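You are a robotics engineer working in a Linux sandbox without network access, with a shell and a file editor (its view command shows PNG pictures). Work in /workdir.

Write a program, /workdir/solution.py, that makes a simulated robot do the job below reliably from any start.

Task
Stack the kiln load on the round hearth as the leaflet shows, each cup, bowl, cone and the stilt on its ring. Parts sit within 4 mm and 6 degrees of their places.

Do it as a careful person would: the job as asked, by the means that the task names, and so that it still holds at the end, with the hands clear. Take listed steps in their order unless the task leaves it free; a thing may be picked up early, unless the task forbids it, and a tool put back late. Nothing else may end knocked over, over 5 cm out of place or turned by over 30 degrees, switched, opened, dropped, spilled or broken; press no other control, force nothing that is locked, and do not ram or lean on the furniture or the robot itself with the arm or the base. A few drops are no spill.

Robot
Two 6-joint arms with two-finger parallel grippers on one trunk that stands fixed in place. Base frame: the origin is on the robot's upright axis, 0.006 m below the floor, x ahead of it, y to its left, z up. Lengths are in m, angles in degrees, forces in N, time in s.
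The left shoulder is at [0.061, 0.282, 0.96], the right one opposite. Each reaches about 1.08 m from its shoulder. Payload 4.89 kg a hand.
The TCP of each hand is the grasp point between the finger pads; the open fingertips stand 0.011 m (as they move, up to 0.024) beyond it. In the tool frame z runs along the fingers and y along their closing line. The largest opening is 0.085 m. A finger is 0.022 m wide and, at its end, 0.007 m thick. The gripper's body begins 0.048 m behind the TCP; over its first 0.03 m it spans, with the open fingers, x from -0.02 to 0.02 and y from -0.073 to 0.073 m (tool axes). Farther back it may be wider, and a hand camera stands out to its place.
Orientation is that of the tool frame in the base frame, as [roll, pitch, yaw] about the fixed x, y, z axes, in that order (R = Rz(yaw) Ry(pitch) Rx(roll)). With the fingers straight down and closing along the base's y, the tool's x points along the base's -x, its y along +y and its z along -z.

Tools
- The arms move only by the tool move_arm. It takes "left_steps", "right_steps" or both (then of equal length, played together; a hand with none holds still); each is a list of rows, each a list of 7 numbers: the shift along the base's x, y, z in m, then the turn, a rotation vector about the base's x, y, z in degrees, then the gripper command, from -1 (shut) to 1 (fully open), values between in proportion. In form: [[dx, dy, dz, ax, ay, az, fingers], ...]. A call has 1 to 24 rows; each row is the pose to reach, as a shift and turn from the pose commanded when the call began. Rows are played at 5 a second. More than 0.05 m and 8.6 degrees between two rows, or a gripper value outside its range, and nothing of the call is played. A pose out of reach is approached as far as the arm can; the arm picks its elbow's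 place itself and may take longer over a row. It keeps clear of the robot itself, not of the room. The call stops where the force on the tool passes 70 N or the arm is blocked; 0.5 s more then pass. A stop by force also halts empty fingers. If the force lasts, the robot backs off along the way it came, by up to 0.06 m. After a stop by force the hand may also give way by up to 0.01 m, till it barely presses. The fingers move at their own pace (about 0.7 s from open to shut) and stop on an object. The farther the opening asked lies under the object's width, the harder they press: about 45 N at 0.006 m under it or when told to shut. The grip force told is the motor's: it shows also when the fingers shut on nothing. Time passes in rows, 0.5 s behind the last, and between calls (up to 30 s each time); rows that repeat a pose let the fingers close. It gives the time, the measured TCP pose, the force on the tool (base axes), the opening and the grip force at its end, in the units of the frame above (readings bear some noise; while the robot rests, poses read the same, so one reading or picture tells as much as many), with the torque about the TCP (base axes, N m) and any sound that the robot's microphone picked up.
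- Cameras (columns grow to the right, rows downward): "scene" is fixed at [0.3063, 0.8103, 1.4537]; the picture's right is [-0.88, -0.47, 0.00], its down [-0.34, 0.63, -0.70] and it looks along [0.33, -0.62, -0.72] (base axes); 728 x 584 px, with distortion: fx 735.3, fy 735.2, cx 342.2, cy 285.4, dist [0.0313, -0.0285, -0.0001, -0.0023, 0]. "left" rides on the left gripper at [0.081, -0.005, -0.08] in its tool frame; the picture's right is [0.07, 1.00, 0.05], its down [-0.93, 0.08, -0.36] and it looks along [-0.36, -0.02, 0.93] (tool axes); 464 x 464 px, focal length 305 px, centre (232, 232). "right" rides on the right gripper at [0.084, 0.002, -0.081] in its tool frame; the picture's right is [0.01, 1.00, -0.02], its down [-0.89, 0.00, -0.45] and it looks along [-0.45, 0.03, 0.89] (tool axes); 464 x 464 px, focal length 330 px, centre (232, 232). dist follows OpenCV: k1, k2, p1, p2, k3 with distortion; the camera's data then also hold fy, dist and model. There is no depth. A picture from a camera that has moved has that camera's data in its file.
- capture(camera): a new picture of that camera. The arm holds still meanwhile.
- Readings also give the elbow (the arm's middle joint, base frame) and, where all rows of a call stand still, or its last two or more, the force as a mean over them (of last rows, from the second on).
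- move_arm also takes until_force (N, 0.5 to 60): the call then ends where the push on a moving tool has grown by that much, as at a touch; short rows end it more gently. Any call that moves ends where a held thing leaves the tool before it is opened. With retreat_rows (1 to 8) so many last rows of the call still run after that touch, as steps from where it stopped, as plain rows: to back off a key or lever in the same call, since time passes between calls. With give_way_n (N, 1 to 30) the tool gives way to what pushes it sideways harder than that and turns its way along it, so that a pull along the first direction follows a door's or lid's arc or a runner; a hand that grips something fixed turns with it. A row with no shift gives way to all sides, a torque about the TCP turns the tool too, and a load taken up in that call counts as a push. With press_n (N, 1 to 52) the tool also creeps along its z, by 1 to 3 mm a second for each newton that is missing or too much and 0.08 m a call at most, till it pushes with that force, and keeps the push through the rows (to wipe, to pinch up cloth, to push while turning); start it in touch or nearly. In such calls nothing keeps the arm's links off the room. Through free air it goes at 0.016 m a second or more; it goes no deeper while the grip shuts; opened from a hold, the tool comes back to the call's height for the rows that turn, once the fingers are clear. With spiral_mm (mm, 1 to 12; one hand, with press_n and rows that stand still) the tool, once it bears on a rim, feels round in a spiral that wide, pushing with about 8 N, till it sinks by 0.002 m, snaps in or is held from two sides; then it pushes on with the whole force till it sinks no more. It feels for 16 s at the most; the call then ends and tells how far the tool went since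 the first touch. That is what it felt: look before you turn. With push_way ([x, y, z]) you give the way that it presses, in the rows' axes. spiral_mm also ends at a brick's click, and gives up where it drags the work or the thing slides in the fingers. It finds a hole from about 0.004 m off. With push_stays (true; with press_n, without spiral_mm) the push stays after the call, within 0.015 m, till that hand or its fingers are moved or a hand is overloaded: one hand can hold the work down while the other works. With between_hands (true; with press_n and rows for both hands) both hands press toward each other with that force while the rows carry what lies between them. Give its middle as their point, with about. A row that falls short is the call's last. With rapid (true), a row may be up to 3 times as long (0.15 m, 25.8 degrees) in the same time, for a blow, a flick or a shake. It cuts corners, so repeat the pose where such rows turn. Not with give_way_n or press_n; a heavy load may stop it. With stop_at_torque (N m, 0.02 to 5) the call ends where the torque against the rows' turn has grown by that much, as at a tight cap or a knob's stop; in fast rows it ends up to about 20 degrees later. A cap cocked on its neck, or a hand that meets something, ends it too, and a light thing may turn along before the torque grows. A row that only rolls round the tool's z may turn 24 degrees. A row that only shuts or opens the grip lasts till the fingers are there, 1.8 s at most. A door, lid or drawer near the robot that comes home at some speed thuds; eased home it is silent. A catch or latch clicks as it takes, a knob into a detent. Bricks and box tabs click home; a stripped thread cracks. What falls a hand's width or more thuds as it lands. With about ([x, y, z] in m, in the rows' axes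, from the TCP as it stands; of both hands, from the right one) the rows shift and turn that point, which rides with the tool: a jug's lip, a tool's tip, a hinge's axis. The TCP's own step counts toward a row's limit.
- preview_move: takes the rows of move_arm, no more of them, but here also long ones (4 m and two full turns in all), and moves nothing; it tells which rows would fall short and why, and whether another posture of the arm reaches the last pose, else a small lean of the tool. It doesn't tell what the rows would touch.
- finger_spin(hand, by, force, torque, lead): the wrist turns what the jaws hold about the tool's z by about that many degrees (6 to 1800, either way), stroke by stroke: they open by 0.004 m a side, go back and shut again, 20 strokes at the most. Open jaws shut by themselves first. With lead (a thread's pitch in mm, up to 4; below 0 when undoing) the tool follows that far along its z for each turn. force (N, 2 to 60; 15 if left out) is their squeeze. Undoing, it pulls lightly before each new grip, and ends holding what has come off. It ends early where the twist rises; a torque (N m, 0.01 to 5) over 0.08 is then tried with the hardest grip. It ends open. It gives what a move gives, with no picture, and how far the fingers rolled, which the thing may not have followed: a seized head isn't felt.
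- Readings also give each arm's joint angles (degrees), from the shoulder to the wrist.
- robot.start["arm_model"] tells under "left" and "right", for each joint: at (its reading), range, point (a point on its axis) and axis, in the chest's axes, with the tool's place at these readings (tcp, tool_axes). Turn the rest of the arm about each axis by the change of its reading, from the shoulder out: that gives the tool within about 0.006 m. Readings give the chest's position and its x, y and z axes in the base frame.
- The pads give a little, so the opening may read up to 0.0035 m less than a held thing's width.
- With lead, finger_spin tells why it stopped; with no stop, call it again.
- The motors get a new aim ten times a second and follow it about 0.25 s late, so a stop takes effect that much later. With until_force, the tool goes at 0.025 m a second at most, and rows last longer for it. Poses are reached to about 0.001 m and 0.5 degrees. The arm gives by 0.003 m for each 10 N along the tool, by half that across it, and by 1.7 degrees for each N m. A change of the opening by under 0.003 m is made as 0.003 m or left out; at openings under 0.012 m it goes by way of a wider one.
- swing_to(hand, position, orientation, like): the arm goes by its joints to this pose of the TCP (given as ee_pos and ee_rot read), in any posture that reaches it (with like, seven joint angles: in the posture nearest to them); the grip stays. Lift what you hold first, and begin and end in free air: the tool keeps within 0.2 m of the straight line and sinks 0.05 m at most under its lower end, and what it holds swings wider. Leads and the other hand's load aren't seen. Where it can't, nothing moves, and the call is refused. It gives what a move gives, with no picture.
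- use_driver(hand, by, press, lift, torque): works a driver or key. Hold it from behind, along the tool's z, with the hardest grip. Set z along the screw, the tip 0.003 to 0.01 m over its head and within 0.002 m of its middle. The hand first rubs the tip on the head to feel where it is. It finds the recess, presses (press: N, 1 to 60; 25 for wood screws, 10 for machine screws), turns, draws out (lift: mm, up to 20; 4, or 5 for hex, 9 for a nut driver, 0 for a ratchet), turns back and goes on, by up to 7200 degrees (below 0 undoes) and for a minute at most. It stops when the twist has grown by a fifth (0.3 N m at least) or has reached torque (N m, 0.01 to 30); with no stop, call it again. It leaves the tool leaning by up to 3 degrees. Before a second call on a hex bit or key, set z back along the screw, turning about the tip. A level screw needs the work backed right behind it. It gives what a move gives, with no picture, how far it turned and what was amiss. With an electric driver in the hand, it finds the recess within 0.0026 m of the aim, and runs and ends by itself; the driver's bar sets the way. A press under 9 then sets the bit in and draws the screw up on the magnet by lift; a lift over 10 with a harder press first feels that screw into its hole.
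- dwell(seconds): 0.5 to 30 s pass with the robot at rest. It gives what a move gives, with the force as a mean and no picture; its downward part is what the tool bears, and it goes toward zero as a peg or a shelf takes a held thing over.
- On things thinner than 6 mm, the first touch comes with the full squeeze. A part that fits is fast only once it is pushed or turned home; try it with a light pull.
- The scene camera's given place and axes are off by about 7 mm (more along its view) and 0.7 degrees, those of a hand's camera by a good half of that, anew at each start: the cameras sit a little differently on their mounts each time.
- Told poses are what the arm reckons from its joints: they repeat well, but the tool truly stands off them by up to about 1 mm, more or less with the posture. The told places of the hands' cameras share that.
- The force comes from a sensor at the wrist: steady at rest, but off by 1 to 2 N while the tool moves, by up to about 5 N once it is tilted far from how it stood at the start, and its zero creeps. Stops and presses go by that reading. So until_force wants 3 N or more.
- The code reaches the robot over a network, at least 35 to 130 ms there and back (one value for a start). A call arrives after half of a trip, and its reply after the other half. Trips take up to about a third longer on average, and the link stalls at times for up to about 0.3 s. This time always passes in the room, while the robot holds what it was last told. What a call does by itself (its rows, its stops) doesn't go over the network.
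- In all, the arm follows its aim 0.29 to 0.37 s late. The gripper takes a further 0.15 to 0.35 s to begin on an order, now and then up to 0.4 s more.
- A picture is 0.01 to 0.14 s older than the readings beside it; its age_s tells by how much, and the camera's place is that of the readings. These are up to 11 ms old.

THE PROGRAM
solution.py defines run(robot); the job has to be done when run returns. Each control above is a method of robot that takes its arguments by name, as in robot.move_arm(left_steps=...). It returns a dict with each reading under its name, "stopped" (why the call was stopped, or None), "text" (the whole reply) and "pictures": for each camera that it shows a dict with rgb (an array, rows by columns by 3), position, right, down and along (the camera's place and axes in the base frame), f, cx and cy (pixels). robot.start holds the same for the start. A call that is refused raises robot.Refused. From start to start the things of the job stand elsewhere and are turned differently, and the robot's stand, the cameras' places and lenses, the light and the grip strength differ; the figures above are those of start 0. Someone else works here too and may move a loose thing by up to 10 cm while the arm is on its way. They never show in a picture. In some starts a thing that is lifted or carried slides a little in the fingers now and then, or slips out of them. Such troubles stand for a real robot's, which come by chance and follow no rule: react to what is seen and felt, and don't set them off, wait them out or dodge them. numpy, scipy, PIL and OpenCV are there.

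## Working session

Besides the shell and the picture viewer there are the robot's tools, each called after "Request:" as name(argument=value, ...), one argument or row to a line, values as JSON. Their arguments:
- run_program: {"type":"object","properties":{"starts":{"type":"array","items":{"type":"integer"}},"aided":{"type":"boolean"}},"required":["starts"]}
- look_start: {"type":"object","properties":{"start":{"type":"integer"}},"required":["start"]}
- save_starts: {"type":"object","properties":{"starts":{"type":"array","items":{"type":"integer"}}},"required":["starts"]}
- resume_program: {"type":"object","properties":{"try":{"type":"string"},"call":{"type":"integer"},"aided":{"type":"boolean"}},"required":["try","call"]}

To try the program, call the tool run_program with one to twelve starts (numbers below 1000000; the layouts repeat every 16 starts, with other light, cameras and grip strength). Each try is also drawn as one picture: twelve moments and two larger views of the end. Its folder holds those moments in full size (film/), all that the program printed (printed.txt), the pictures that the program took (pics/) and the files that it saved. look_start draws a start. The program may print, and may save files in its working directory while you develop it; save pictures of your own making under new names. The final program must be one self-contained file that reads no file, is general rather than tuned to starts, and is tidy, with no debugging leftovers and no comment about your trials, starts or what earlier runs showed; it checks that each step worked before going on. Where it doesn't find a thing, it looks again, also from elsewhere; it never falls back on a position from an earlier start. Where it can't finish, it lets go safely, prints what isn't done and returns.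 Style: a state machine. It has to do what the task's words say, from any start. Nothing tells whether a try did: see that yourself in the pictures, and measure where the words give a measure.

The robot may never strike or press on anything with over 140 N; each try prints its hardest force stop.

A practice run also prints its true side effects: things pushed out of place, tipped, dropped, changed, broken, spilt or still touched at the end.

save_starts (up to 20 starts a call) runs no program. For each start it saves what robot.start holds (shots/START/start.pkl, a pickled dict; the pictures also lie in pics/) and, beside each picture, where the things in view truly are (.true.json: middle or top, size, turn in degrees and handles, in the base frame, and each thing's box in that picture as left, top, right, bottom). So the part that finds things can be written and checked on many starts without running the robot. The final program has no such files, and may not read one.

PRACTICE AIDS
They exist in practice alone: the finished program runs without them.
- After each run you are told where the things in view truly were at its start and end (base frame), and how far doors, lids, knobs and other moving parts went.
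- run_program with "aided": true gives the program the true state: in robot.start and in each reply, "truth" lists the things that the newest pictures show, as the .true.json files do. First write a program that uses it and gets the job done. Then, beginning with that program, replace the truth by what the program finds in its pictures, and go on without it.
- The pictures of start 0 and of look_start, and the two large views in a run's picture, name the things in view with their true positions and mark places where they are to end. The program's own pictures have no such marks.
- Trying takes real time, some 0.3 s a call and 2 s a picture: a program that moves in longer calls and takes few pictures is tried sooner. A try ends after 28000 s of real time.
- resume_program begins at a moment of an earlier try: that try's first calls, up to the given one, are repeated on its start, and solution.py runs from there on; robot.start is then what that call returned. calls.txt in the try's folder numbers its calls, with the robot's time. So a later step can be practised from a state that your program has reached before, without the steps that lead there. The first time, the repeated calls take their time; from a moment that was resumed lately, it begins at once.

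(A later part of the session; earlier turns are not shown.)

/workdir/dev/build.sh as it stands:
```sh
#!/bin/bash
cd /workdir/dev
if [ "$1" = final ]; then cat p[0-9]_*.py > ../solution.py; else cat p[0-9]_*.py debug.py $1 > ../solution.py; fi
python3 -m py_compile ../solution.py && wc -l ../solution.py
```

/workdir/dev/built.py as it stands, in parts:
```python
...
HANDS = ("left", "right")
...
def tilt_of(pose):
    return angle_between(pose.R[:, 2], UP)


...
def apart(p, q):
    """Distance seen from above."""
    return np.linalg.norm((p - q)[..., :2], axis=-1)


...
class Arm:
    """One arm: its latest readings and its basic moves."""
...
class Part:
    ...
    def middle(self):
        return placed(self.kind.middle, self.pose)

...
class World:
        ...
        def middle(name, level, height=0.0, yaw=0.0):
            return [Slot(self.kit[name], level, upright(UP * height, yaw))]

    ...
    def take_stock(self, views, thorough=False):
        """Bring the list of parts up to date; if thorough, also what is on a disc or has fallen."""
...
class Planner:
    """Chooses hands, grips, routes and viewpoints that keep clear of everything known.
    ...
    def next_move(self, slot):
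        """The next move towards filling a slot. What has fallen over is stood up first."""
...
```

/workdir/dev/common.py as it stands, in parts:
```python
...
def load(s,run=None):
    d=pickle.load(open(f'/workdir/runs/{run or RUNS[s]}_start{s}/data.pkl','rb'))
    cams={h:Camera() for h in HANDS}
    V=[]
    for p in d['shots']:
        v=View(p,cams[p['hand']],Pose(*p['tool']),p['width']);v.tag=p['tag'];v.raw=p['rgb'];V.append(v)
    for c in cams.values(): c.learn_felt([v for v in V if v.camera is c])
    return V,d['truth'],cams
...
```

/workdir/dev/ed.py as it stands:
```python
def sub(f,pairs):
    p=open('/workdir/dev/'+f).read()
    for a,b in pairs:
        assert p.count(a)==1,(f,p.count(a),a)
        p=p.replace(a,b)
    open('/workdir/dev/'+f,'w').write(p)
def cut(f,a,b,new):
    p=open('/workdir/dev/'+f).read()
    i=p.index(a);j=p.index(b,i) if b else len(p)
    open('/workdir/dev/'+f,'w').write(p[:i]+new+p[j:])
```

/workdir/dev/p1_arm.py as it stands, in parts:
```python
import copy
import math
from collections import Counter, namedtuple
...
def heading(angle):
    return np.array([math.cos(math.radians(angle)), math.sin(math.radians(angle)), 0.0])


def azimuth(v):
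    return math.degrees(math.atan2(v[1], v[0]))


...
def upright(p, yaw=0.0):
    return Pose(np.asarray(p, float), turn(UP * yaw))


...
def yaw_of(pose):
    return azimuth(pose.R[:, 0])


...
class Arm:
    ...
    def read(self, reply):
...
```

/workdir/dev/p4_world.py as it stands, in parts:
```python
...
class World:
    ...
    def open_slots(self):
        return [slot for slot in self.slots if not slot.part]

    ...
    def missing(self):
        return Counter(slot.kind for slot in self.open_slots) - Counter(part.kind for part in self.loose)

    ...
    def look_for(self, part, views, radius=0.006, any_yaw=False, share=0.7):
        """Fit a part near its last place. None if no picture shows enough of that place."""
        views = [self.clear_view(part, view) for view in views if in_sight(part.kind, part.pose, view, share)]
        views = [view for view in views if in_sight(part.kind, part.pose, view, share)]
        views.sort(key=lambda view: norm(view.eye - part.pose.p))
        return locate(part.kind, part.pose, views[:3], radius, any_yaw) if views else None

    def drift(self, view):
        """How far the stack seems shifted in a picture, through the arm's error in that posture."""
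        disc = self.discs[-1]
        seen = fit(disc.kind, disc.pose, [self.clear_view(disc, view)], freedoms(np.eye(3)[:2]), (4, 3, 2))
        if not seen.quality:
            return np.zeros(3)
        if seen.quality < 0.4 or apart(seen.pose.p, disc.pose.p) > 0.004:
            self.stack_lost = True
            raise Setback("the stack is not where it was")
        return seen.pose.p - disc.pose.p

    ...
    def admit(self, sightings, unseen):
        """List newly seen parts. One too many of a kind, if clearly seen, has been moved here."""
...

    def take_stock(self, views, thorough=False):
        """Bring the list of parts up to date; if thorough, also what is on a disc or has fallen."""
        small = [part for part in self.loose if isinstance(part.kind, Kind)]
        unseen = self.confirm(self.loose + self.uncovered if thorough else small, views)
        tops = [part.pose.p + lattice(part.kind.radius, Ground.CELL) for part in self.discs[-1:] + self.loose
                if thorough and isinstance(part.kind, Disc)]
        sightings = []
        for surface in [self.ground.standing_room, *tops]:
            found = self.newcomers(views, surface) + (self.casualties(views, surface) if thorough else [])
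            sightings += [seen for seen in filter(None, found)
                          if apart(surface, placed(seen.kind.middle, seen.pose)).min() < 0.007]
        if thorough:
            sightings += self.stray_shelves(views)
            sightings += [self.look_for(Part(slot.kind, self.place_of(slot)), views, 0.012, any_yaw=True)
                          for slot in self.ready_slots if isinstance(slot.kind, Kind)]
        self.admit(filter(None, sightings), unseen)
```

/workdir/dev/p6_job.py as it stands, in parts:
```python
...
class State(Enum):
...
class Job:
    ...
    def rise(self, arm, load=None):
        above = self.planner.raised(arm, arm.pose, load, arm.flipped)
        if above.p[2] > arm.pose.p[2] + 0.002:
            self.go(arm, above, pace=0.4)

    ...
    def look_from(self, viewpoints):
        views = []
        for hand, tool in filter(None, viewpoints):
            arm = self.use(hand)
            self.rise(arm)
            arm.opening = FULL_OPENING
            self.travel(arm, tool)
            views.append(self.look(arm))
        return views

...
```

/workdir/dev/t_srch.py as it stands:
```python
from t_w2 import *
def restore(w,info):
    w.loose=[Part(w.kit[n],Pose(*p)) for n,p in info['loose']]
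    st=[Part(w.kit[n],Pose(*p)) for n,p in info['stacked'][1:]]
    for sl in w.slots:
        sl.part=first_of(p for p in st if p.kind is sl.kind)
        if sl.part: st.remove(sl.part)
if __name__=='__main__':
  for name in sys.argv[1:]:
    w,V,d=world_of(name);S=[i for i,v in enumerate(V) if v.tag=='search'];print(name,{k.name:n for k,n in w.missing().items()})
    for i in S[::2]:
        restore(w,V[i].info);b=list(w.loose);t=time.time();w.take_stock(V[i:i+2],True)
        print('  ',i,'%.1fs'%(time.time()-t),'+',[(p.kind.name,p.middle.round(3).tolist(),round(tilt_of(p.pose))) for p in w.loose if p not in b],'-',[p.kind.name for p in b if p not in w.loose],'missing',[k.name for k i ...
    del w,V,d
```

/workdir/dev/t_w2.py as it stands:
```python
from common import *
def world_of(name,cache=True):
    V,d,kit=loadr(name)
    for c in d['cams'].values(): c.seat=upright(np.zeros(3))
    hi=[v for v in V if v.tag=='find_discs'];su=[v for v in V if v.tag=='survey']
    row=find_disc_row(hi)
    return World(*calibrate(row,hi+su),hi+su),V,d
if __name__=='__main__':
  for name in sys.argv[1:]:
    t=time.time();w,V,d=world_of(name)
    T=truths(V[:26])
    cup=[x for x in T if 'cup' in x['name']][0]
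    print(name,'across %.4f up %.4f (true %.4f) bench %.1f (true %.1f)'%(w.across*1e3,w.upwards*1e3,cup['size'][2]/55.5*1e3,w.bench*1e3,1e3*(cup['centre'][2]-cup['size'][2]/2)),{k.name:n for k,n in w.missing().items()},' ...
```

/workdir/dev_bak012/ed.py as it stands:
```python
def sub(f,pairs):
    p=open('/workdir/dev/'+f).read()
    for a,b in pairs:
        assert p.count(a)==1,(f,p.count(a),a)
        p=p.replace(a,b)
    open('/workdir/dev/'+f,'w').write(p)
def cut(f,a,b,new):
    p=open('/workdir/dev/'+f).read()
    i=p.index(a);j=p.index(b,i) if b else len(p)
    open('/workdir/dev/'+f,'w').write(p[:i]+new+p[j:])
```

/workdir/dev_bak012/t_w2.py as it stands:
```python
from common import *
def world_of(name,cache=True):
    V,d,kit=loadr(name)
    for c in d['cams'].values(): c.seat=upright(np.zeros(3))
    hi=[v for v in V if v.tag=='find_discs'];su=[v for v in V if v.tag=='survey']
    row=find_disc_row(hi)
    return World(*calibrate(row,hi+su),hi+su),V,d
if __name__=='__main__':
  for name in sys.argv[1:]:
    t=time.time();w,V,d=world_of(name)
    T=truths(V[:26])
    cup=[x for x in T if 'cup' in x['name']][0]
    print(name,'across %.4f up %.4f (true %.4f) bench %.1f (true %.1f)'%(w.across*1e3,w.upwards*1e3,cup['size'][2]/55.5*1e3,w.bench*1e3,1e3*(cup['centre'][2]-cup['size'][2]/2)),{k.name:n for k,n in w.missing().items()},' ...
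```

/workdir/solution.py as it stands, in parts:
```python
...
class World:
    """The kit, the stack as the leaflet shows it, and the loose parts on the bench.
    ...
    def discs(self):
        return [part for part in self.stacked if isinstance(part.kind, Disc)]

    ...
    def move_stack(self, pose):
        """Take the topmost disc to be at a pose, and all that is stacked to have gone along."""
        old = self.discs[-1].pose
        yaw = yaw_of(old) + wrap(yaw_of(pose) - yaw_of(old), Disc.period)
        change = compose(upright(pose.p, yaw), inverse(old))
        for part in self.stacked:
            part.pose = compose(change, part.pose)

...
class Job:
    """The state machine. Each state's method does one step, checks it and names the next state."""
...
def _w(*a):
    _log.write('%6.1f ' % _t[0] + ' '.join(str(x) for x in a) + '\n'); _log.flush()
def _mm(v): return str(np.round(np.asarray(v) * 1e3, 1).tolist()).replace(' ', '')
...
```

```bash
cd /workdir/dev && cat > /tmp/e2.py <<'EOF'
import sys; sys.path.insert(0,'/workdir/dev')
from ed import *
sub('p6_job.py',[
('''        self.rise(arm)
        return State.SEARCH
''','''        self.rise(arm)
        return State.FIND_STACK if world.stack_lost else State.SEARCH
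''')])
EOF
python3 /tmp/e2.py
cat > t_srch2.py <<'EOF'
from t_srch import *
import built,resource
cs=built.colour_scores
def spy(kind,feet,views,fallen=False):
    r=cs(kind,feet,views,fallen)
    if len(feet)==1:
        LOG.append((kind,feet[0],r[0]))
        return np.ones(1)
    return r
built.colour_scores=spy
for name in sys.argv[1:]:
    w,V,d=world_of(name);S=[i for i,v in enumerate(V) if v.tag=='search'];print(name,len(S))
    for i in S[::2]:
        LOG=[]
        restore(w,V[i].info);b=list(w.loose);t=time.time();w.take_stock(V[i:i+2],True)
        new=[p for p in w.loose if p not in b]
        if new: print('  ',i,'%.1fs'%(time.time()-t),[(p.kind.name,p.middle.round(2).tolist(),round(tilt_of(p.pose)),[round(float(s),2) for k,f,s in LOG if k is p.kind and apart(f,p.middle)<0.015]) for p in new],flush=True)
    del w,V,d
print(resource.getrusage(0).ru_maxrss/1e3)
EOF
export OMP_NUM_THREADS=1; python3 -c "import common"
(timeout 560 python3 t_srch2.py 016_start0 013_start20 013_start21 013_start22 013_start23 013_start26 013_start34 015_start45 > /tmp/a.txt 2>&1 &
timeout 560 python3 t_srch2.py 014_start24 014_start25 014_start27 014_start28 014_start29 014_start30 014_start31 014_start35 > /tmp/b.txt 2>&1; wait); cat /tmp/a.txt /tmp/b.txt
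```

```text
016_start0 176
   58 19.4s [('cone', [0.86, 0.14, 0.73], 0, []), ('cup', [0.87, 0.08, 0.74], 0, [])]
   60 19.8s [('shelf', [0.72, -0.04, 0.69], 0, []), ('bowl', [0.62, 0.06, 0.69], 0, [0.88, 0.87, 0.86, 0.84])]
   62 29.8s [('tall prop', [0.8, 0.1, 0.75], 0, [])]
   64 14.7s [('cup', [0.91, 0.17, 0.74], 0, []), ('cup', [0.81, 0.16, 0.74], 0, []), ('tall prop', [0.93, 0.12, 0.75], 0, []), ('tall prop', [0.85, 0.22, 0.75], 0, []), ('bowl', [0.7, -0.09, 0.71], 178, [-0.1])]
   150 27.7s [('cup', [0.91, 0.17, 0.74], 0, [0.96, 1.0, 1.0, 1.0]), ('cup', [0.87, 0.08, 0.74], 0, [0.95, 0.95, 0.97]), ('cup', [0.81, 0.15, 0.74], 0, [0.95, 1.0, 0.97, 1.0, 1.0]), ('cone', [0.86, 0.13, 0.73], 0, [0.0]), ('bowl', [0.69, 0.01, 0.71], 178, [0.0])]
   164 10.6s [('bowl', [0.89, 0.48, 0.74], 177, [-0.1])]
   168 7.4s [('bowl', [0.84, 0.38, 0.74], 180, [-0.06])]
   192 10.8s [('bowl', [0.79, 0.47, 0.74], 175, [-0.18, -0.18])]
   196 8.3s [('bowl', [0.84, 0.38, 0.74], 179, [-0.08])]
   212 16.9s [('bowl', [0.77, -0.03, 0.7], 85, [-0.5, -0.5, -0.49, -0.3, -0.3])]
014_start24 8
   28 12.2s [('cone', [0.67, -0.17, 0.72], 94, [1.0])]
   72 4.0s [('bowl', [0.56, -0.4, 0.73], 179, [0.8, 0.87, 0.8])]
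   77 8.2s [('bowl', [0.63, -0.09, 0.73], 0, [0.58, 0.59])]
   110 9.2s [('stilt', [0.84, 0.05, 0.72], 0, [1.0, 1.0])]
014_start25 10
   32 5.2s [('cup', [0.83, 0.01, 0.67], 88, [0.88, 0.88, 0.88, 0.8, 0.88])]
   37 3.7s [('cup', [0.73, 0.01, 0.67], 85, [0.95, 0.95, 0.95, 0.87, 0.95])]
   88 4.3s [('bowl', [0.77, -0.3, 0.66], 176, [0.9, 0.9, 0.9])]
   93 7.8s [('bowl', [0.79, -0.08, 0.66], 0, [0.99, 0.98, 0.98, 0.98])]
   118 5.2s [('stilt', [0.87, -0.17, 0.65], 0, [0.99, 0.99])]
014_start27 16
   30 10.6s [('stilt', [0.89, -0.27, 0.76], 0, [0.0, 0.0])]
   38 6.1s [('cup', [0.71, -0.1, 0.77], 88, [1.0, 1.0, 1.0, 1.0, 1.0, 1.0, 1.0])]
   91 5.3s [('bowl', [0.74, -0.47, 0.76], 0, [0.68, 0.65, 0.64, 0.65])]
   107 23.4s [('short prop', [1.01, -0.09, 0.9], 0, [])]
   124 3.8s [('stilt', [0.73, -0.11, 0.76], 0, [1.0, 1.0, 1.0])]
014_start28 8
   38 5.9s [('cup', [0.73, -0.27, 0.74], 88, [0.95, 0.95, 0.95, 0.95, 0.95, 0.95])]
   78 8.4s [('bowl', [0.9, 0.16, 0.74], 178, [0.97, 0.97, 0.97, 0.97])]
   83 6.6s [('bowl', [0.79, 0.01, 0.74], 0, [0.91, 0.91])]
   112 3.2s [('pot', [0.75, -0.13, 0.74], 0, [])]
014_start29 8
   32 3.3s [('cup', [0.71, 0.09, 0.8], 88, [0.9, 0.9, 0.9, 0.92, 0.9])]
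   83 4.9s [('bowl', [0.79, -0.38, 0.8], 178, [0.94, 0.94, 0.94, 0.94])]
   88 6.3s [('bowl', [0.66, -0.12, 0.8], 0, [0.43, 0.44, 0.42, 0.42])]
   113 5.6s [('stilt', [0.74, -0.11, 0.79], 0, [1.0, 1.0, 1.0])]
014_start30 10
   34 4.8s [('cup', [0.73, 0.11, 0.75], 87, [0.98, 0.98, 0.98, 0.98, 0.94])]
   68 21.3s [('shelf', [0.85, 0.16, 0.76], 12, []), ('cone', [0.77, 0.22, 0.75], 0, [0.15])]
014_start31 8
   36 6.8s [('cup', [0.7, -0.1, 0.79], 88, [0.95, 0.95, 0.95, 0.95, 0.95])]
   72 4.8s [('bowl', [0.56, -0.44, 0.78], 178, [0.52, 0.52, 0.52])]
   77 6.5s [('bowl', [0.64, -0.08, 0.78], 0, [0.67, 0.63, 0.67, 0.7])]
   117 3.6s [('pot', [0.76, -0.02, 0.79], 0, [1.0, 1.0, 1.0])]
014_start35 8
   30 22.3s [('cone', [0.84, 0.03, 0.72], 0, [])]
   38 4.7s [('cup', [0.83, 0.1, 0.73], 0, [0.95, 0.95, 0.99])]
   75 7.3s [('bowl', [0.67, -0.54, 0.72], 72, [0.9, 0.9, 0.94])]
   115 2.9s [('pot', [0.73, -0.19, 0.72], 0, [])]
737.888
```

```bash
cd /workdir/dev && export OMP_NUM_THREADS=1; (timeout 500 python3 t_srch.py 014_start27 015_start43 > /tmp/a.txt 2>&1 &
timeout 500 python3 t_srch2.py 015_start45 013_start20 013_start21 013_start22 013_start23 013_start26 013_start34 > /tmp/b.txt 2>&1; wait); cat /tmp/a.txt /tmp/b.txt
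```

```text
014_start27 {'stilt': 1}
   26 12.8s + [] - [] missing ['stilt']
   28 15.1s + [] - [] missing ['stilt']
   30 9.4s + [('stilt', [0.893, -0.269, 0.755], 0)] - [] missing []
   38 6.4s + [('cup', [0.712, -0.101, 0.772], 88)] - [] missing []
   91 5.5s + [('bowl', [0.737, -0.472, 0.765], 0)] - [] missing []
   105 24.1s + [] - [] missing ['short prop']
   107 22.6s + [('short prop', [1.014, -0.089, 0.897], 0)] - [] missing []
   124 4.0s + [('stilt', [0.733, -0.113, 0.755], 0)] - [] missing []
015_start43 {'stilt': 1}
   26 5.1s + [] - [] missing ['stilt']
   28 12.5s + [] - [] missing ['stilt']
   30 8.2s + [('stilt', [0.893, -0.27, 0.756], 0)] - [] missing []
015_start45 12
   28 4.0s [('cone', [0.82, 0.1, 0.8], 0, [])]
   48 4.4s [('tall prop', [0.66, 0.2, 0.82], 0, [])]
   89 8.6s [('short prop', [0.71, 0.23, 0.79], 90, [1.0, 1.0])]
   100 19.3s [('short prop', [0.92, 0.03, 0.93], 0, [])]
   104 3.1s [('short prop', [0.77, -0.32, 0.82], 0, [])]
013_start20 10
   27 6.9s [('cone', [0.76, -0.47, 0.81], 90, [1.0])]
   35 5.5s [('cup', [0.66, -0.57, 0.82], 89, [0.96, 0.96, 0.96, 1.0, 0.96])]
   65 13.6s [('tall prop', [0.99, 0.22, 0.85], 0, [])]
013_start21 20
   30 4.4s [('cup', [0.72, 0.24, 0.72], 0, [0.99, 1.0, 1.0, 1.0, 1.0])]
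   66 2.5s [('cone', [0.71, 0.26, 0.71], 0, [])]
   78 7.7s [('bowl', [0.76, -0.09, 0.71], 0, [0.78, 0.79, 0.54])]
   90 9.1s [('short prop', [0.86, -0.03, 0.7], 91, [1.0, 1.0, 1.0])]
   95 7.9s [('short prop', [0.83, -0.05, 0.7], 91, [1.0, 1.0, 1.0])]
   100 7.7s [('short prop', [0.77, -0.03, 0.7], 90, [1.0, 1.0, 0.95])]
   111 2.3s [('short prop', [0.83, -0.22, 0.73], 0, [])]
   121 24.3s [('short prop', [0.88, 0.13, 0.83], 0, [])]
   134 3.4s [('pot', [0.7, 0.13, 0.71], 0, [1.0, 1.0, 1.0])]
   138 2.3s [('pot', [0.72, 0.12, 0.71], 0, [1.0])]
013_start22 62
   65 15.2s [('pot', [0.71, -0.05, 0.74], 0, [1.0, 1.0, 1.0, 1.0, 1.0])]
```

```bash
cd /workdir/dev && cat > /tmp/e3.py <<'EOF'
import sys; sys.path.insert(0,'/workdir/dev')
from ed import *
sub('p1_arm.py',[
('''import copy
''','''"""Stack the kiln load on the round hearth in the order of the leaflet.

On the hearth:       a cone, three cups and three tall props, then a shelf.
On the lower shelf:  a cone, three bowls and three short props, then a shelf.
On the upper shelf:  the stilt, and the pot on it.

The hands' cameras survey the bench. Models of the parts, fitted to the edges in the
pictures, give the size of the kit, the seats of the cameras and the place of each part.
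The state machine in Job then moves one part at a time: it looks before it grasps, lowers
by touch and measures the result. A part that has been moved or has slipped out is sought,
stood up if need be, and placed again.

Lengths are in metres, angles in degrees, forces in newtons.
"""

import copy
''')])
EOF
python3 /tmp/e3.py
cat > x_belief.py <<'EOF'


# ---- development: exercise FIND_STACK by falsifying the believed place of the stack (nothing real is moved)
def _exercise():
    old = Job.accept
    def new(self, slot, part):
        old(self, slot, part)
        if slot.part is part: falsify(self)
    def falsify(self):
        w = self.world; n = len(w.stacked) - 1
        r = np.random.default_rng(int(abs(w.bench) * 1e6))
        when = {0: 0.08, int(r.choice([3, 5, 7])): 0.02, int(r.choice([8, 11, 15])): 0.04, int(r.choice([16, 17])): 0.007}
        if n in when and n not in done:
            done.add(n); r = np.random.default_rng(int(abs(w.bench) * 1e6) + n); d = w.discs[-1].pose
            way = heading(azimuth(w.back) + r.uniform(-50, 50)) if n == 0 else heading(r.uniform(0, 360))
            w.move_stack(upright(d.p + when[n] * way, yaw_of(d) + r.uniform(-15, 15)))
            _w('   >> OWN BELIEF', n, _mm(d.p), '%.1f' % yaw_of(d), '->', _mm(w.discs[-1].pose.p))
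    done = set()
    Job.accept = new
    sv = Job.survey
    def survey(self):
        r = sv(self)
        if self.world: falsify(self)
        return r
    Job.survey = survey
    fs = World.follow_stack
    def follow(self, views):
        fs(self, views); _w('   >> STACK', self.stack_lost, _mm(self.discs[-1].pose.p), '%.1f' % yaw_of(self.discs[-1].pose))
    World.follow_stack = follow
_exercise()
EOF
./build.sh final && python3 - <<'EOF'
import ast,re,collections
src=open('/workdir/solution.py').read();t=ast.parse(src)
words=collections.Counter(re.findall(r'[A-Za-z_]\w*',src))
names=set()
for n in ast.walk(t):
    if isinstance(n,(ast.FunctionDef,ast.ClassDef)): names.add(n.name)
    if isinstance(n,ast.Name) and isinstance(n.ctx,ast.Store): names.add(n.id)
    if isinstance(n,ast.Attribute) and isinstance(n.ctx,ast.Store): names.add(n.attr)
    if isinstance(n,ast.alias): names.add(n.asname or n.name)
    if isinstance(n,ast.arg): names.add(n.arg)
print('once:',[n for n in names if words[n]<2])
for f in ast.walk(t):
    if isinstance(f,ast.FunctionDef):
        loads={n.id for n in ast.walk(f) if isinstance(n,ast.Name) and isinstance(n.ctx,ast.Load)}
        st={n.id for n in ast.walk(f) if isinstance(n,ast.Name) and isinstance(n.ctx,ast.Store)}|{a.arg for a in f.args.args}
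        u=st-loads-{'_','self'}
        if u: print(f.name,u)
print(max(map(len,src.split('\n'))))
EOF
./build.sh x_belief.py
```

```text
2341 ../solution.py
once: ['park_shelf', 'lay_shelf', 'inspect_level', 'check', 'choose', 'approach', 'recover', 'find_discs', '__str__', 'find_stack', 'approach_shelf', 'check_shelf', 'set_down', 'grasp_shelf', 'grasp']
120
2459 ../solution.py
```

Request:
run_program(
  starts=[0,1,2,3,6,14],
  aided=true,
)

```text
start 0: the program ran to its end; ended at 1370 s after 539 calls; force stops 0; side effects: none; picture: runs/017_start0/film.png
truly, at the start (base frame, m): witness cone middle [0.607, 0.021, 0.699], turned -88.0 degrees; raw-glazed cup middle [0.677, 0.284, 0.705], turned -39.0 degrees; tall kiln prop middle [0.708, 0.347, 0.721], turned 93.0 degrees; raw-glazed cup middle [0.767, 0.576, 0.705], turned -150.0 degrees; tall kiln prop middle [0.753, -0.122, 0.721], turned 23.0 degrees; raw-glazed cup middle [0.63, 0.153, 0.705], turned 153.0 degrees; tall kiln prop middle [0.569, 0.337, 0.721], turned 168.0 degrees; kiln shelf middle [0.838, 0.443, 0.717], turned -116.0 degrees; witness cone middle [0.707, 0.2, 0.699], turned 83.0 degrees; raw-glazed bowl middle [0.678, 0.024, 0.694], turned -73.0 degrees; short kiln prop middle [0.588, 0.54, 0.715], turned -66.0 degrees; raw-glazed bowl middle [0.688, -0.076, 0.694], turned 39.0 degrees; short kiln prop middle [0.744, -0.197, 0.715], turned 119.0 degrees; raw-glazed bowl middle [0.67, -0.2, 0.694], turned -136.0 degrees; short kiln prop middle [0.727, -0.246, 0.715], turned -155.0 degrees; kiln shelf middle [0.896, -0.092, 0.717], turned -64.0 degrees
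truly, at the end (base frame, m): raw-glazed cup middle [0.91, 0.165, 0.735], turned -46.0 degrees; tall kiln prop middle [0.855, 0.203, 0.751], turned 86.0 degrees; raw-glazed cup middle [0.811, 0.152, 0.735], turned -172.0 degrees; tall kiln prop middle [0.806, 0.084, 0.751], turned 147.0 degrees; kiln shelf middle [0.865, 0.13, 0.847], turned -112.0 degrees; short kiln prop middle [0.934, 0.102, 0.823], turned -119.0 degrees; raw-glazed bowl middle [0.91, 0.165, 0.803], turned 59.0 degrees; short kiln prop middle [0.855, 0.203, 0.823], turned 172.0 degrees; raw-glazed bowl middle [0.812, 0.152, 0.803], turned -113.0 degrees; short kiln prop middle [0.806, 0.085, 0.823], turned -132.0 degrees; kiln shelf middle [0.865, 0.13, 0.781], turned -112.0 degrees; kiln stilt middle [0.864, 0.134, 0.859], turned 8.0 degrees; raw-glazed pot middle [0.864, 0.13, 0.889], turned -128.0 degrees
SET_DOWN: the stack is not where it was
GRASP: stopped in row 5 (left hand): the held thing left the tool
SET_DOWN: the stack is not where it was
INSPECT_LEVEL: the stack is not where it was
GRASP: the pot is not in the fingers
SET_DOWN: the stack is not where it was
The kiln load is stacked.
calls 539 pics 139 real 852 s

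start 1: the program ran to its end; ended at 1574 s after 607 calls; force stops 0; side effects: none; picture: runs/017_start1/film.png
truly, at the start (base frame, m): witness cone middle [1.013, 0.163, 0.783], turned -87.0 degrees; raw-glazed cup middle [0.612, 0.5, 0.79], turned -150.0 degrees; tall kiln prop middle [0.732, -0.377, 0.808], turned 139.0 degrees; raw-glazed cup middle [0.767, 0.525, 0.79], turned 119.0 degrees; tall kiln prop middle [0.616, 0.396, 0.808], turned -162.0 degrees; raw-glazed cup middle [0.811, -0.378, 0.79], turned 173.0 degrees; tall kiln prop middle [0.551, 0.339, 0.808], turned -90.0 degrees; kiln shelf middle [0.829, 0.341, 0.802], turned -96.0 degrees; witness cone middle [0.666, -0.329, 0.783], turned 7.0 degrees; raw-glazed bowl middle [0.587, 0.146, 0.778], turned -62.0 degrees; short kiln prop middle [0.672, -0.384, 0.801], turned 155.0 degrees; raw-glazed bowl middle [0.665, 0.064, 0.778], turned 27.0 degrees; short kiln prop middle [0.658, 0.246, 0.801], turned 168.0 degrees; raw-glazed bowl middle [0.654, -0.22, 0.778], turned -90.0 degrees; short kiln prop middle [0.584, 0.228, 0.801], turned -124.0 degrees; kiln shelf middle [0.948, -0.237, 0.802], turned -60.0 degrees
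truly, at the end (base frame, m): raw-glazed cup middle [0.889, 0.119, 0.824], turned 179.0 degrees; tall kiln prop middle [0.944, 0.082, 0.842], turned -105.0 degrees; kiln shelf middle [0.873, 0.064, 0.95], turned -75.0 degrees; witness cone middle [0.873, 0.064, 0.906], turned -76.0 degrees; short kiln prop middle [0.823, 0.115, 0.924], turned -176.0 degrees; raw-glazed bowl middle [0.888, 0.119, 0.901], turned -60.0 degrees; short kiln prop middle [0.944, 0.083, 0.924], turned -126.0 degrees; kiln shelf middle [0.873, 0.064, 0.876], turned -76.0 degrees; kiln stilt middle [0.87, 0.067, 0.964], turned 44.0 degrees; raw-glazed pot middle [0.88, 0.068, 0.997], turned 43.0 degrees; mould foot middle [0.536, 0.72, 0.774], turned -63.0 degrees; mould collar middle [0.628, 0.589, 0.768], turned -87.0 degrees; mould half middle [0.702, 0.755, 0.788], turned -48.0 degrees; nylon spacer middle [0.764, 0.602, 0.765], turned -30.0 degrees; wing nut middle [0.794, 0.654, 0.771], turned -80.0 degrees
SET_DOWN: the stack is not where it was
SET_DOWN: the stack is not where it was
INSPECT_LEVEL: the stack is not where it was
CHECK: the stack is not where it was
Not done: 1 x stilt over the upper shelf, 1 x pot over the upper shelf
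calls 607 pics 181 real 1031 s

start 2: the program ran to its end; ended at 1284 s after 524 calls; force stops 0; side effects: none; picture: runs/017_start2/film.png
truly, at the start (base frame, m): witness cone middle [0.668, -0.237, 0.741], turned -164.0 degrees; raw-glazed cup middle [0.708, 0.242, 0.747], turned 161.0 degrees; tall kiln prop middle [0.758, -0.226, 0.761], turned -168.0 degrees; raw-glazed cup middle [0.797, 0.335, 0.747], turned 176.0 degrees; tall kiln prop middle [0.667, -0.135, 0.761], turned -163.0 degrees; raw-glazed cup middle [0.722, -0.033, 0.747], turned 7.0 degrees; tall kiln prop middle [0.743, -0.386, 0.761], turned 163.0 degrees; kiln shelf middle [0.91, 0.148, 0.759], turned -124.0 degrees; witness cone middle [0.768, 0.284, 0.741], turned 131.0 degrees; raw-glazed bowl middle [0.749, 0.091, 0.737], turned 26.0 degrees; short kiln prop middle [0.675, -0.062, 0.755], turned -26.0 degrees; raw-glazed bowl middle [0.739, -0.16, 0.737], turned -146.0 degrees; short kiln prop middle [0.73, -0.282, 0.755], turned 49.0 degrees; raw-glazed bowl middle [0.663, -0.353, 0.737], turned -73.0 degrees; short kiln prop middle [0.688, 0.086, 0.755], turned -94.0 degrees; kiln shelf middle [0.933, -0.27, 0.759], turned -81.0 degrees
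truly, at the end (base frame, m): tall kiln prop middle [0.867, -0.095, 0.787], turned -163.0 degrees; raw-glazed cup middle [0.923, -0.113, 0.772], turned 22.0 degrees; tall kiln prop middle [0.977, -0.095, 0.787], turned 178.0 degrees; kiln shelf middle [0.922, -0.063, 0.813], turned -120.0 degrees; short kiln prop middle [0.977, -0.094, 0.85], turned -41.0 degrees; short kiln prop middle [0.922, 0.0, 0.85], turned 65.0 degrees; raw-glazed bowl middle [0.923, -0.113, 0.832], turned -58.0 degrees; short kiln prop middle [0.867, -0.095, 0.85], turned -109.0 degrees; kiln shelf middle [0.923, -0.063, 0.87], turned -120.0 degrees; kiln stilt middle [0.919, -0.063, 0.882], turned 119.0 degrees; raw-glazed pot middle [0.923, -0.063, 0.907], turned -55.0 degrees; clamp bar middle [0.734, 0.723, 0.729], turned -95.0 degrees
SET_DOWN: the stack is not where it was
SET_DOWN: the stack is not where it was
SET_DOWN: the stack is not where it was
SET_DOWN: the stack is not where it was
The kiln load is stacked.
calls 524 pics 130 real 809 s

start 3: the program ran to its end; ended at 1260 s after 487 calls; force stops 0; side effects: none; picture: runs/017_start3/film.png
truly, at the start (base frame, m): witness cone middle [0.787, -0.041, 0.72], turned -131.0 degrees; raw-glazed cup middle [0.65, -0.449, 0.726], turned 68.0 degrees; tall kiln prop middle [0.735, -0.474, 0.742], turned -123.0 degrees; raw-glazed cup middle [0.977, 0.131, 0.726], turned 174.0 degrees; tall kiln prop middle [0.663, -0.355, 0.742], turned 79.0 degrees; raw-glazed cup middle [0.746, 0.116, 0.726], turned 106.0 degrees; tall kiln prop middle [0.739, -0.383, 0.742], turned -119.0 degrees; kiln shelf middle [0.945, -0.021, 0.736], turned -110.0 degrees; witness cone middle [0.821, 0.046, 0.72],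 turned -103.0 degrees; raw-glazed bowl middle [0.711, -0.082, 0.715], turned 135.0 degrees; short kiln prop middle [0.751, -0.146, 0.735], turned 50.0 degrees; raw-glazed bowl middle [0.747, 0.035, 0.715], turned -9.0 degrees; short kiln prop middle [0.799, -0.556, 0.735], turned -31.0 degrees; raw-glazed bowl middle [0.677, -0.517, 0.715], turned -134.0 degrees; short kiln prop middle [0.807, 0.148, 0.735], turned 161.0 degrees; kiln shelf middle [0.897, -0.454, 0.736], turned -76.0 degrees
truly, at the end (base frame, m): raw-glazed cup middle [0.826, -0.213, 0.755], turned 143.0 degrees; tall kiln prop middle [0.86, -0.164, 0.771], turned 93.0 degrees; raw-glazed cup middle [0.912, -0.193, 0.755], turned 90.0 degrees; kiln shelf middle [0.875, -0.227, 0.801], turned -106.0 degrees; raw-glazed bowl middle [0.825, -0.212, 0.823], turned 134.0 degrees; short kiln prop middle [0.828, -0.272, 0.843], turned 108.0 degrees; short kiln prop middle [0.938, -0.246, 0.843], turned -2.0 degrees; raw-glazed bowl middle [0.912, -0.191, 0.823], turned -105.0 degrees; short kiln prop middle [0.86, -0.163, 0.843], turned 130.0 degrees; kiln shelf middle [0.875, -0.227, 0.866], turned -107.0 degrees; kiln stilt middle [0.874, -0.223, 0.878], turned 13.0 degrees; raw-glazed pot middle [0.876, -0.228, 0.907], turned -95.0 degrees
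SET_DOWN: the stack is not where it was
INSPECT_LEVEL: the stack is not where it was
INSPECT_LEVEL: the stack is not where it was
SET_DOWN: the stack is not where it was
The kiln load is stacked.
calls 487 pics 124 real 797 s

start 6: the program ran to its end; ended at 1476 s after 581 calls; force stops 0; side effects: none; picture: runs/017_start6/film.png
truly, at the start (base frame, m): witness cone middle [0.536, -0.422, 0.74], turned -176.0 degrees; raw-glazed cup middle [0.659, 0.059, 0.745], turned 180.0 degrees; tall kiln prop middle [0.598, -0.199, 0.76], turned 32.0 degrees; raw-glazed cup middle [0.74, 0.074, 0.745], turned -136.0 degrees; tall kiln prop middle [0.633, -0.033, 0.76], turned 114.0 degrees; raw-glazed cup middle [0.622, -0.295, 0.745], turned -15.0 degrees; tall kiln prop middle [0.741, 0.143, 0.76], turned 1.0 degrees; kiln shelf middle [0.909, 0.073, 0.758], turned -119.0 degrees; witness cone middle [0.61, -0.515, 0.74], turned -129.0 degrees; raw-glazed bowl middle [0.961, -0.154, 0.736], turned -74.0 degrees; short kiln prop middle [0.796, 0.307, 0.753], turned -111.0 degrees; raw-glazed bowl middle [0.589, -0.459, 0.736], turned 62.0 degrees; short kiln prop middle [0.645, -0.36, 0.753], turned -132.0 degrees; raw-glazed bowl middle [0.662, -0.193, 0.736], turned 160.0 degrees; short kiln prop middle [0.775, 0.238, 0.753], turned -83.0 degrees; kiln shelf middle [0.773, -0.405, 0.758], turned -72.0 degrees
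truly, at the end (base frame, m): tall kiln prop middle [0.782, -0.07, 0.785], turned 26.0 degrees; raw-glazed cup middle [0.839, -0.089, 0.771], turned -142.0 degrees; raw-glazed cup middle [0.757, -0.126, 0.771], turned -7.0 degrees; kiln shelf middle [0.808, -0.131, 0.812], turned -96.0 degrees; raw-glazed bowl middle [0.756, -0.126, 0.831], turned 24.0 degrees; short kiln prop middle [0.782, -0.071, 0.849], turned -162.0 degrees; short kiln prop middle [0.874, -0.139, 0.849], turned -108.0 degrees; raw-glazed bowl middle [0.838, -0.089, 0.831], turned 169.0 degrees; short kiln prop middle [0.768, -0.184, 0.849], turned -90.0 degrees; kiln shelf middle [0.807, -0.131, 0.869], turned -96.0 degrees; kiln stilt middle [0.811, -0.131, 0.88], turned -96.0 degrees; raw-glazed pot middle [0.809, -0.131, 0.905], turned -102.0 degrees
SET_DOWN: the stack is not where it was
SET_DOWN: the stack is not where it was
SET_DOWN: the stack is not where it was
SET_DOWN: the stack is not where it was
The kiln load is stacked.
calls 581 pics 144 real 922 s

start 14: the program ran to its end; ended at 1329 s after 514 calls; force stops 0; side effects: none; picture: runs/017_start14/film.png
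truly, at the start (base frame, m): witness cone middle [0.787, 0.209, 0.753], turned 156.0 degrees; raw-glazed cup middle [0.701, 0.181, 0.758], turned -139.0 degrees; tall kiln prop middle [0.737, 0.235, 0.773], turned -150.0 degrees; raw-glazed cup middle [0.54, -0.031, 0.758], turned 86.0 degrees; tall kiln prop middle [0.856, 0.229, 0.773], turned 178.0 degrees; raw-glazed cup middle [0.453, -0.091, 0.758], turned 120.0 degrees; tall kiln prop middle [0.942, 0.329, 0.773], turned 41.0 degrees; kiln shelf middle [0.908, 0.1, 0.77], turned -173.0 degrees; witness cone middle [0.38, -0.087, 0.753], turned -71.0 degrees; raw-glazed bowl middle [0.579, 0.086, 0.748], turned -109.0 degrees; short kiln prop middle [0.818, 0.337, 0.766], turned 126.0 degrees; raw-glazed bowl middle [0.471, -0.004, 0.748], turned -147.0 degrees; short kiln prop middle [0.805, 0.249, 0.766], turned 103.0 degrees; raw-glazed bowl middle [0.409, -0.136, 0.748], turned 122.0 degrees; short kiln prop middle [0.541, 0.034, 0.766], turned -41.0 degrees; kiln shelf middle [0.618, -0.218, 0.77], turned -130.0 degrees
truly, at the end (base frame, m): raw-glazed cup middle [0.821, -0.054, 0.785], turned -148.0 degrees; raw-glazed cup middle [0.736, -0.016, 0.785], turned 76.0 degrees; tall kiln prop middle [0.797, 0.002, 0.799], turned 15.0 degrees; kiln shelf middle [0.768, -0.061, 0.885], turned -145.0 degrees; raw-glazed bowl middle [0.737, -0.017, 0.846], turned -164.0 degrees; short kiln prop middle [0.797, 0.002, 0.864], turned 102.0 degrees; short kiln prop middle [0.699, -0.067, 0.864], turned 78.0 degrees; raw-glazed bowl middle [0.823, -0.054, 0.846], turned 112.0 degrees; short kiln prop middle [0.808, -0.116, 0.864], turned -51.0 degrees; kiln shelf middle [0.769, -0.061, 0.826], turned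 -145.0 degrees; kiln stilt middle [0.769, -0.057, 0.896], turned -25.0 degrees; raw-glazed pot middle [0.768, -0.06, 0.922], turned -142.0 degrees
SET_DOWN: the stack is not where it was
INSPECT_LEVEL: the stack is not where it was
INSPECT_LEVEL: the stack is not where it was
SET_DOWN: the stack is not where it was
The kiln load is stacked.
calls 514 pics 131 real 865 s
```

```bash
cd /workdir/runs && grep -h -E 'OWN BELIEF|>> STACK' 017_start*/log.txt | cut -c1-120; awk '/OWN BELIEF 1[67]/{f=1} f' 017_start1/log.txt | grep -v -E '^ *[0-9.]+ +#' | cut -c1-150 | head -70; awk '/OWN BELIEF 1[67]/{f=1} f' 017_start1/log.txt | grep -E '^ *[0-9.]+ [A-Z]|>>|plan' | tail -n +12 | cut -c1-150 | head -30
```

```text
 102.0    >> OWN BELIEF 0 [864.2,128.9,707.4] 97.8 -> [919.0,187.2,707.4]
 186.0    >> STACK False [864.1,129.0,707.4] 97.8
 395.8    >> OWN BELIEF 5 [864.1,129.0,707.4] 97.8 -> [878.2,114.8,707.4]
 488.8    >> STACK False [863.7,129.2,707.4] 97.8
1054.3    >> OWN BELIEF 15 [864.5,130.0,786.3] 98.0 -> [836.7,101.2,786.3]
1077.2    >> STACK False [864.4,129.4,786.3] 98.1
1218.2    >> OWN BELIEF 17 [864.7,128.8,852.3] 97.9 -> [870.0,133.3,852.3]
1313.4    >> STACK False [865.4,129.1,852.3] 97.9
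  99.7    >> OWN BELIEF 0 [874.5,64.1,792.6] 14.8 -> [927.9,123.7,792.6]
 206.7    >> STACK False [874.6,64.5,792.6] 14.8
 453.5    >> OWN BELIEF 5 [874.6,64.5,792.6] 14.8 -> [893.3,71.5,792.6]
 503.9    >> STACK False [874.6,64.3,792.6] 14.8
1014.2    >> OWN BELIEF 15 [873.8,64.2,882.4] 14.5 -> [868.0,103.7,882.4]
1036.9    >> STACK False [873.3,64.1,882.4] 14.7
1175.2    >> OWN BELIEF 17 [873.4,64.5,955.9] 14.8 -> [878.6,69.1,955.9]
1220.6    >> STACK False [873.3,64.1,955.9] 14.8
  99.7    >> OWN BELIEF 0 [767.5,-60.0,760.4] 65.3 -> [839.6,-94.5,760.4]
 237.8    >> STACK False [767.1,-59.8,760.4] 65.3
 574.8    >> OWN BELIEF 7 [767.1,-59.8,760.4] 65.3 -> [756.8,-42.7,760.4]
 590.1    >> STACK False [767.1,-59.9,760.4] 65.3
1047.5    >> OWN BELIEF 15 [768.2,-60.4,831.4] 65.5 -> [751.2,-24.2,831.4]
1075.9    >> STACK False [768.9,-60.8,831.4] 65.4
1221.2    >> OWN BELIEF 17 [768.4,-61.0,889.7] 65.3 -> [767.4,-54.0,889.7]
1273.5    >> STACK False [767.9,-61.2,889.7] 65.3
  99.3    >> OWN BELIEF 0 [922.3,-64.1,747.5] 90.1 -> [978.3,-121.2,747.5]
 182.5    >> STACK False [922.1,-64.0,747.5] 90.2
 352.2    >> OWN BELIEF 3 [922.1,-64.0,747.5] 90.2 -> [902.9,-58.4,747.5]
 420.0    >> STACK False [922.3,-64.3,747.5] 90.2
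 706.5    >> OWN BELIEF 8 [922.5,-64.4,817.3] 90.4 -> [928.9,-24.9,817.3]
 779.0    >> STACK False [921.9,-64.2,817.3] 90.3
1178.0    >> OWN BELIEF 17 [922.8,-63.4,874.6] 90.2 -> [927.9,-58.6,874.6]
1230.2    >> STACK False [923.3,-63.7,874.6] 90.3
  98.2    >> OWN BELIEF 0 [875.2,-227.2,728.3] 103.5 -> [949.6,-197.6,728.3]
 181.8    >> STACK False [875.2,-227.4,728.3] 103.6
 530.8    >> OWN BELIEF 7 [875.2,-227.4,728.3] 103.6 -> [870.0,-208.1,728.3]
 562.2    >> STACK False [875.1,-227.2,728.3] 103.5
 993.2    >> OWN BELIEF 15 [875.4,-226.6,807.0] 103.7 -> [835.6,-222.9,807.0]
1017.7    >> STACK False [875.0,-226.8,807.0] 103.7
1119.8    >> OWN BELIEF 16 [875.6,-227.3,871.5] 103.2 -> [868.6,-227.0,871.5]
1182.3    >> STACK False [875.4,-227.1,871.5] 103.2
 102.4    >> OWN BELIEF 0 [808.7,-131.1,747.3] 113.8 -> [888.2,-139.3,747.3]
 203.3    >> STACK False [808.6,-131.3,747.3] 113.7
 489.7    >> OWN BELIEF 3 [808.6,-131.3,747.3] 113.7 -> [792.5,-119.3,747.3]
 546.5    >> STACK False [808.6,-131.1,747.3] 113.7
1005.2    >> OWN BELIEF 11 [808.7,-131.0,816.9] 114.0 -> [769.2,-124.6,816.9]
1058.7    >> STACK False [808.6,-131.6,816.9] 113.8
1323.5    >> OWN BELIEF 16 [807.9,-131.4,873.4] 113.9 -> [806.1,-138.2,873.4]
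1390.3    >> STACK False [807.7,-131.2,873.4] 113.7
1175.2    >> OWN BELIEF 17 [873.4,64.5,955.9] 14.8 -> [878.6,69.1,955.9]
1175.2   accept stilt over the upper shelf True 0.2mm 0.3deg [878.5,69.1,955.9]
1175.2   plan pot [693.1,-160.1,758.5] tilt 0 -> [878.6,69.1,973.7] lean 15 15 cost 0.3
1175.2 APPROACH pot left slot
1188.2     pic 113 #452
1191.7     pic 114 #455
1191.7     look_for approach pot [693.7,-159.8,758.5] q0.85 d[-0.1,0.2,0.0] yaw0.0
1195.3 GRASP pot left slot
1202.7 SET_DOWN pot left slot
1202.7     pic 115 #459
1202.7     fit drift shelf q0.41 [2.3,1.6,0.0] [0. 0. 0.]
1210.6    >> stopped in row 20 (left hand): the force on the tool changed by as much as was asked; the commanded pose now lies on the row's line, as f
1210.6     lowered -0.2
1212.2 CHECK pot left slot
1216.3     pic 116 #466
1216.3     look_for check pot [880.9,70.7,973.7] q0.56 d[-0.3,-1.0,0.0] yaw0.0
1216.3     fit drift shelf q0.29 [2.1,1.6,0.0] [0. 0. 0.]
1216.3 RECOVER pot left slot
1216.3    >> LOST pot [880.9,70.7,998.5]
1216.3 FIND_STACK pot left slot
1218.6     pic 117 #468
1220.6     pic 118 #470
1220.6     look_for follow_stack shelf [873.3,64.1,955.9] q0.94 d[0.0,-0.0,0.0] yaw-0.0
1220.6    >> STACK False [873.3,64.1,955.9] 14.8
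1220.6 CHOOSE 
1220.6 SEARCH pot left slot
1229.0     pic 119 #472
1230.9     pic 120 #474
1230.9     look_for confirm stilt [873.1,64.1,955.9] q0.25 d[-0.9,1.1,0.0] yaw2.7
1230.9    >> LOST stilt [873.1,64.1,964.8]
1230.9     look_for take_stock pot [873.3,64.1,973.7] q0.68 d[7.3,5.7,0.0] yaw0.0
1230.9    >> FOUND pot [880.6,69.9,998.5] t0
1252.0     pic 121 #476
1253.8     pic 122 #478
1253.8     look_for take_stock pot [873.3,64.1,973.7] q0.64 d[7.4,5.5,0.0] yaw0.0
1271.2     pic 123 #480
1273.1     pic 124 #482
1282.8     pic 125 #484
1284.6     pic 126 #486
1291.3     pic 127 #488
1293.2     pic 128 #490
1297.7     pic 129 #492
1299.6     pic 130 #494
1308.3     pic 131 #497
1317.2     pic 132 #500
1326.0     pic 133 #503
1328.0     pic 134 #505
1330.8     pic 135 #507
1332.9     pic 136 #509
1335.5     pic 137 #511
1337.6     pic 138 #513
1342.0     pic 139 #515
1344.0     pic 140 #517
1344.0 CHOOSE 
1344.0   accept pot over the upper shelf False 9.5mm 0.0deg [881.0,69.8,973.7]
1344.0 SEARCH pot left slot
1357.5     pic 141 #520
1359.4     pic 142 #522
1364.6     pic 143 #524
1366.5     pic 144 #526
1374.6     pic 145 #529
1383.3     pic 146 #532
1391.2     pic 147 #535
1393.1     pic 148 #537
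1396.0     pic 149 #539
1397.9     pic 150 #541
1403.0     pic 151 #543
1404.9     pic 152 #545
1408.2     pic 153 #547
1410.1     pic 154 #549
1220.6 CHOOSE 
1220.6 SEARCH pot left slot
1230.9    >> LOST stilt [873.1,64.1,964.8]
1230.9    >> FOUND pot [880.6,69.9,998.5] t0
1344.0 CHOOSE 
1344.0 SEARCH pot left slot
1461.0 CHOOSE 
1461.0 SEARCH pot left slot
1565.5 CHOOSE 
1565.5 FINISH 
```

```bash
cd /workdir/dev && grep -h 'fit drift' ../runs/017_start*/log.txt ../runs/015_start*/log.txt | awk '{print $5}' | sort | uniq -c | head -30 | tr '\n' ' '; cat > /tmp/e4.py <<'EOF'
import sys; sys.path.insert(0,'/workdir/dev')
from ed import *
sub('p4_world.py',[
('''if seen.quality < 0.4 or apart(seen.pose.p, disc.pose.p) > 0.004:''','''if seen.quality < 0.5 or apart(seen.pose.p, disc.pose.p) > 0.004:'''),
('''    def take_stock(self, views, thorough=False):
''','''    def reinstate(self, filled, views):
        """A stacked part that seems gone is still there if a newly found one merely hides it."""
        for slot, part in filled.items():
            if (not slot.part and part not in self.loose and self.missing()[part.kind]
                    and not any(map(part.overlaps, self.loose)) and self.look_for(part, views) is None):
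                slot.part = part

    def take_stock(self, views, thorough=False):
'''),
('''        small = [part for part in self.loose if isinstance(part.kind, Kind)]
        unseen =''','''        filled = {slot: slot.part for slot in self.slots if slot.part}
        small = [part for part in self.loose if isinstance(part.kind, Kind)]
        unseen ='''),
('''        self.admit(filter(None, sightings), unseen)
''','''        self.admit(filter(None, sightings), unseen)
        self.reinstate(filled, views)
'''),
])
EOF
python3 /tmp/e4.py; cat > /tmp/t.py <<'EOF'
import sys; sys.path.insert(0,'/workdir/dev')
from t_srch import *
w,V,d=world_of('017_start1')
restore(w,V[119].info);w.take_stock(V[119:121],True)
print([str(s) for s in w.open_slots],[(p.kind.name,p.pose.p) for p in w.loose],w.missing())
st=pickle.load(open('/workdir/shots/1/start.pkl','rb'));st.setdefault('stopped',None)
class R: start=st
P=Planner({h:Arm(R,h) for h in HANDS});P.world=w
m=P.next_move(w.open_slots[0]);print(m and (m.part.kind.name,m.hand,m.cost,m.slot))
EOF
OMP_NUM_THREADS=1 python3 /tmp/t.py; cat summ.py
```

```text
      8 q0.00       1 q0.05       1 q0.06       2 q0.07       1 q0.08       1 q0.09       1 q0.10       3 q0.11       2 q0.12       2 q0.15       1 q0.17       1 q0.19       2 q0.21       1 q0.22       1 q0.23       1 q0.24       1 q0.29       1 q0.41       1 q0.50       1 q0.66       1 q0.71       1 q0.74       1 q0.76       2 q0.78       1 q0.79       1 q0.80       2 q0.82       2 q0.83       1 q0.84       5 q0.85 ['stilt over the upper shelf', 'pot over the upper shelf'] [('pot', array([0.8806, 0.0699, 0.9737])), ('stilt', array([ 1.2144, -0.0444,  0.7855]))] Counter()
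None
import sys,re,glob
def summ(d,full):
    L=open(d+'/log.txt').read().split('\n');rows=[];cur=None
    for l in L:
        t,s=l[:6],l[7:].strip()
        if s.startswith('plan'):
            m=re.match(r'plan (.*?) \[.*tilt (\d+).*lean (\d+) (\d+) cost (.*)',s);cur=[t,m[1],'L'+m[3],'c'+m[5]]+(['!tilt'+m[2]] if int(m[2])>5 else []);rows.append(cur)
        elif s.startswith('world'): rows.append([t,s]+(['!'] if '{}' not in s else []))
        elif s.startswith(('SEARCH','RECOVER','Traceback')): cur=[t,'!'+s[:9]];rows.append(cur)
        elif s.startswith('>>') and 'as much as was asked' not in s:
            if cur is None: cur=[t];rows.append(cur)
            cur.append('!'+s[3:110])
        elif cur is None: continue
        elif s.startswith(('APPROACH ','APPROACH_SHELF')): cur.append(s.split()[-2][0]+('' if s.endswith('slot') else ' '+s.split()[-1]+('!' if 'shelf' in s else '')))
        elif s.startswith('look_for') and not s.startswith(('look_for newc','look_for take','look_for <')):
            m=re.search(r'q([\d.]+) d(\S+)',s);who=s.split()[1]
            if who=='inspect_level': cur.append('i'+(m[1][1:] if m else '-'))
            else: cur.append(who[:3]+(':'+s.split()[2] if who in('take_stock','newcomers','confirm') else '')+(m[1][1:] if m and m[1]<'1' else '1' if m else '-'))
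        elif s.startswith(('fit set_down','fit see_load')): cur.append('hand'+re.sub(r' +',' ',s[s.index(' q')+2:]))
        elif s.startswith('lowered'): cur.append(('!' if float(s.split()[1])>3 or float(s.split()[1])<-3 else '')+'low'+s.split()[1])
        elif s.startswith('accept'): m=re.search(r'(True|False) (\S+) (\S+)',s);cur.append(('OK ' if m[1]=='True' else '!NO ')+m[2]+' '+m[3])
    print('==',d,len(rows),'rows')
    for r in rows:
        s=' '.join(r)
        if full or '!' in s or 'OK' not in s and 'PARK' not in s and 'world' not in s: print(s[:420])
full='-a' in sys.argv
for a in sys.argv[1:]:
    if a!='-a':
        for d in sorted(glob.glob('/workdir/runs/'+a+('' if 'start' in a else '_*'))): summ(d,full)
```

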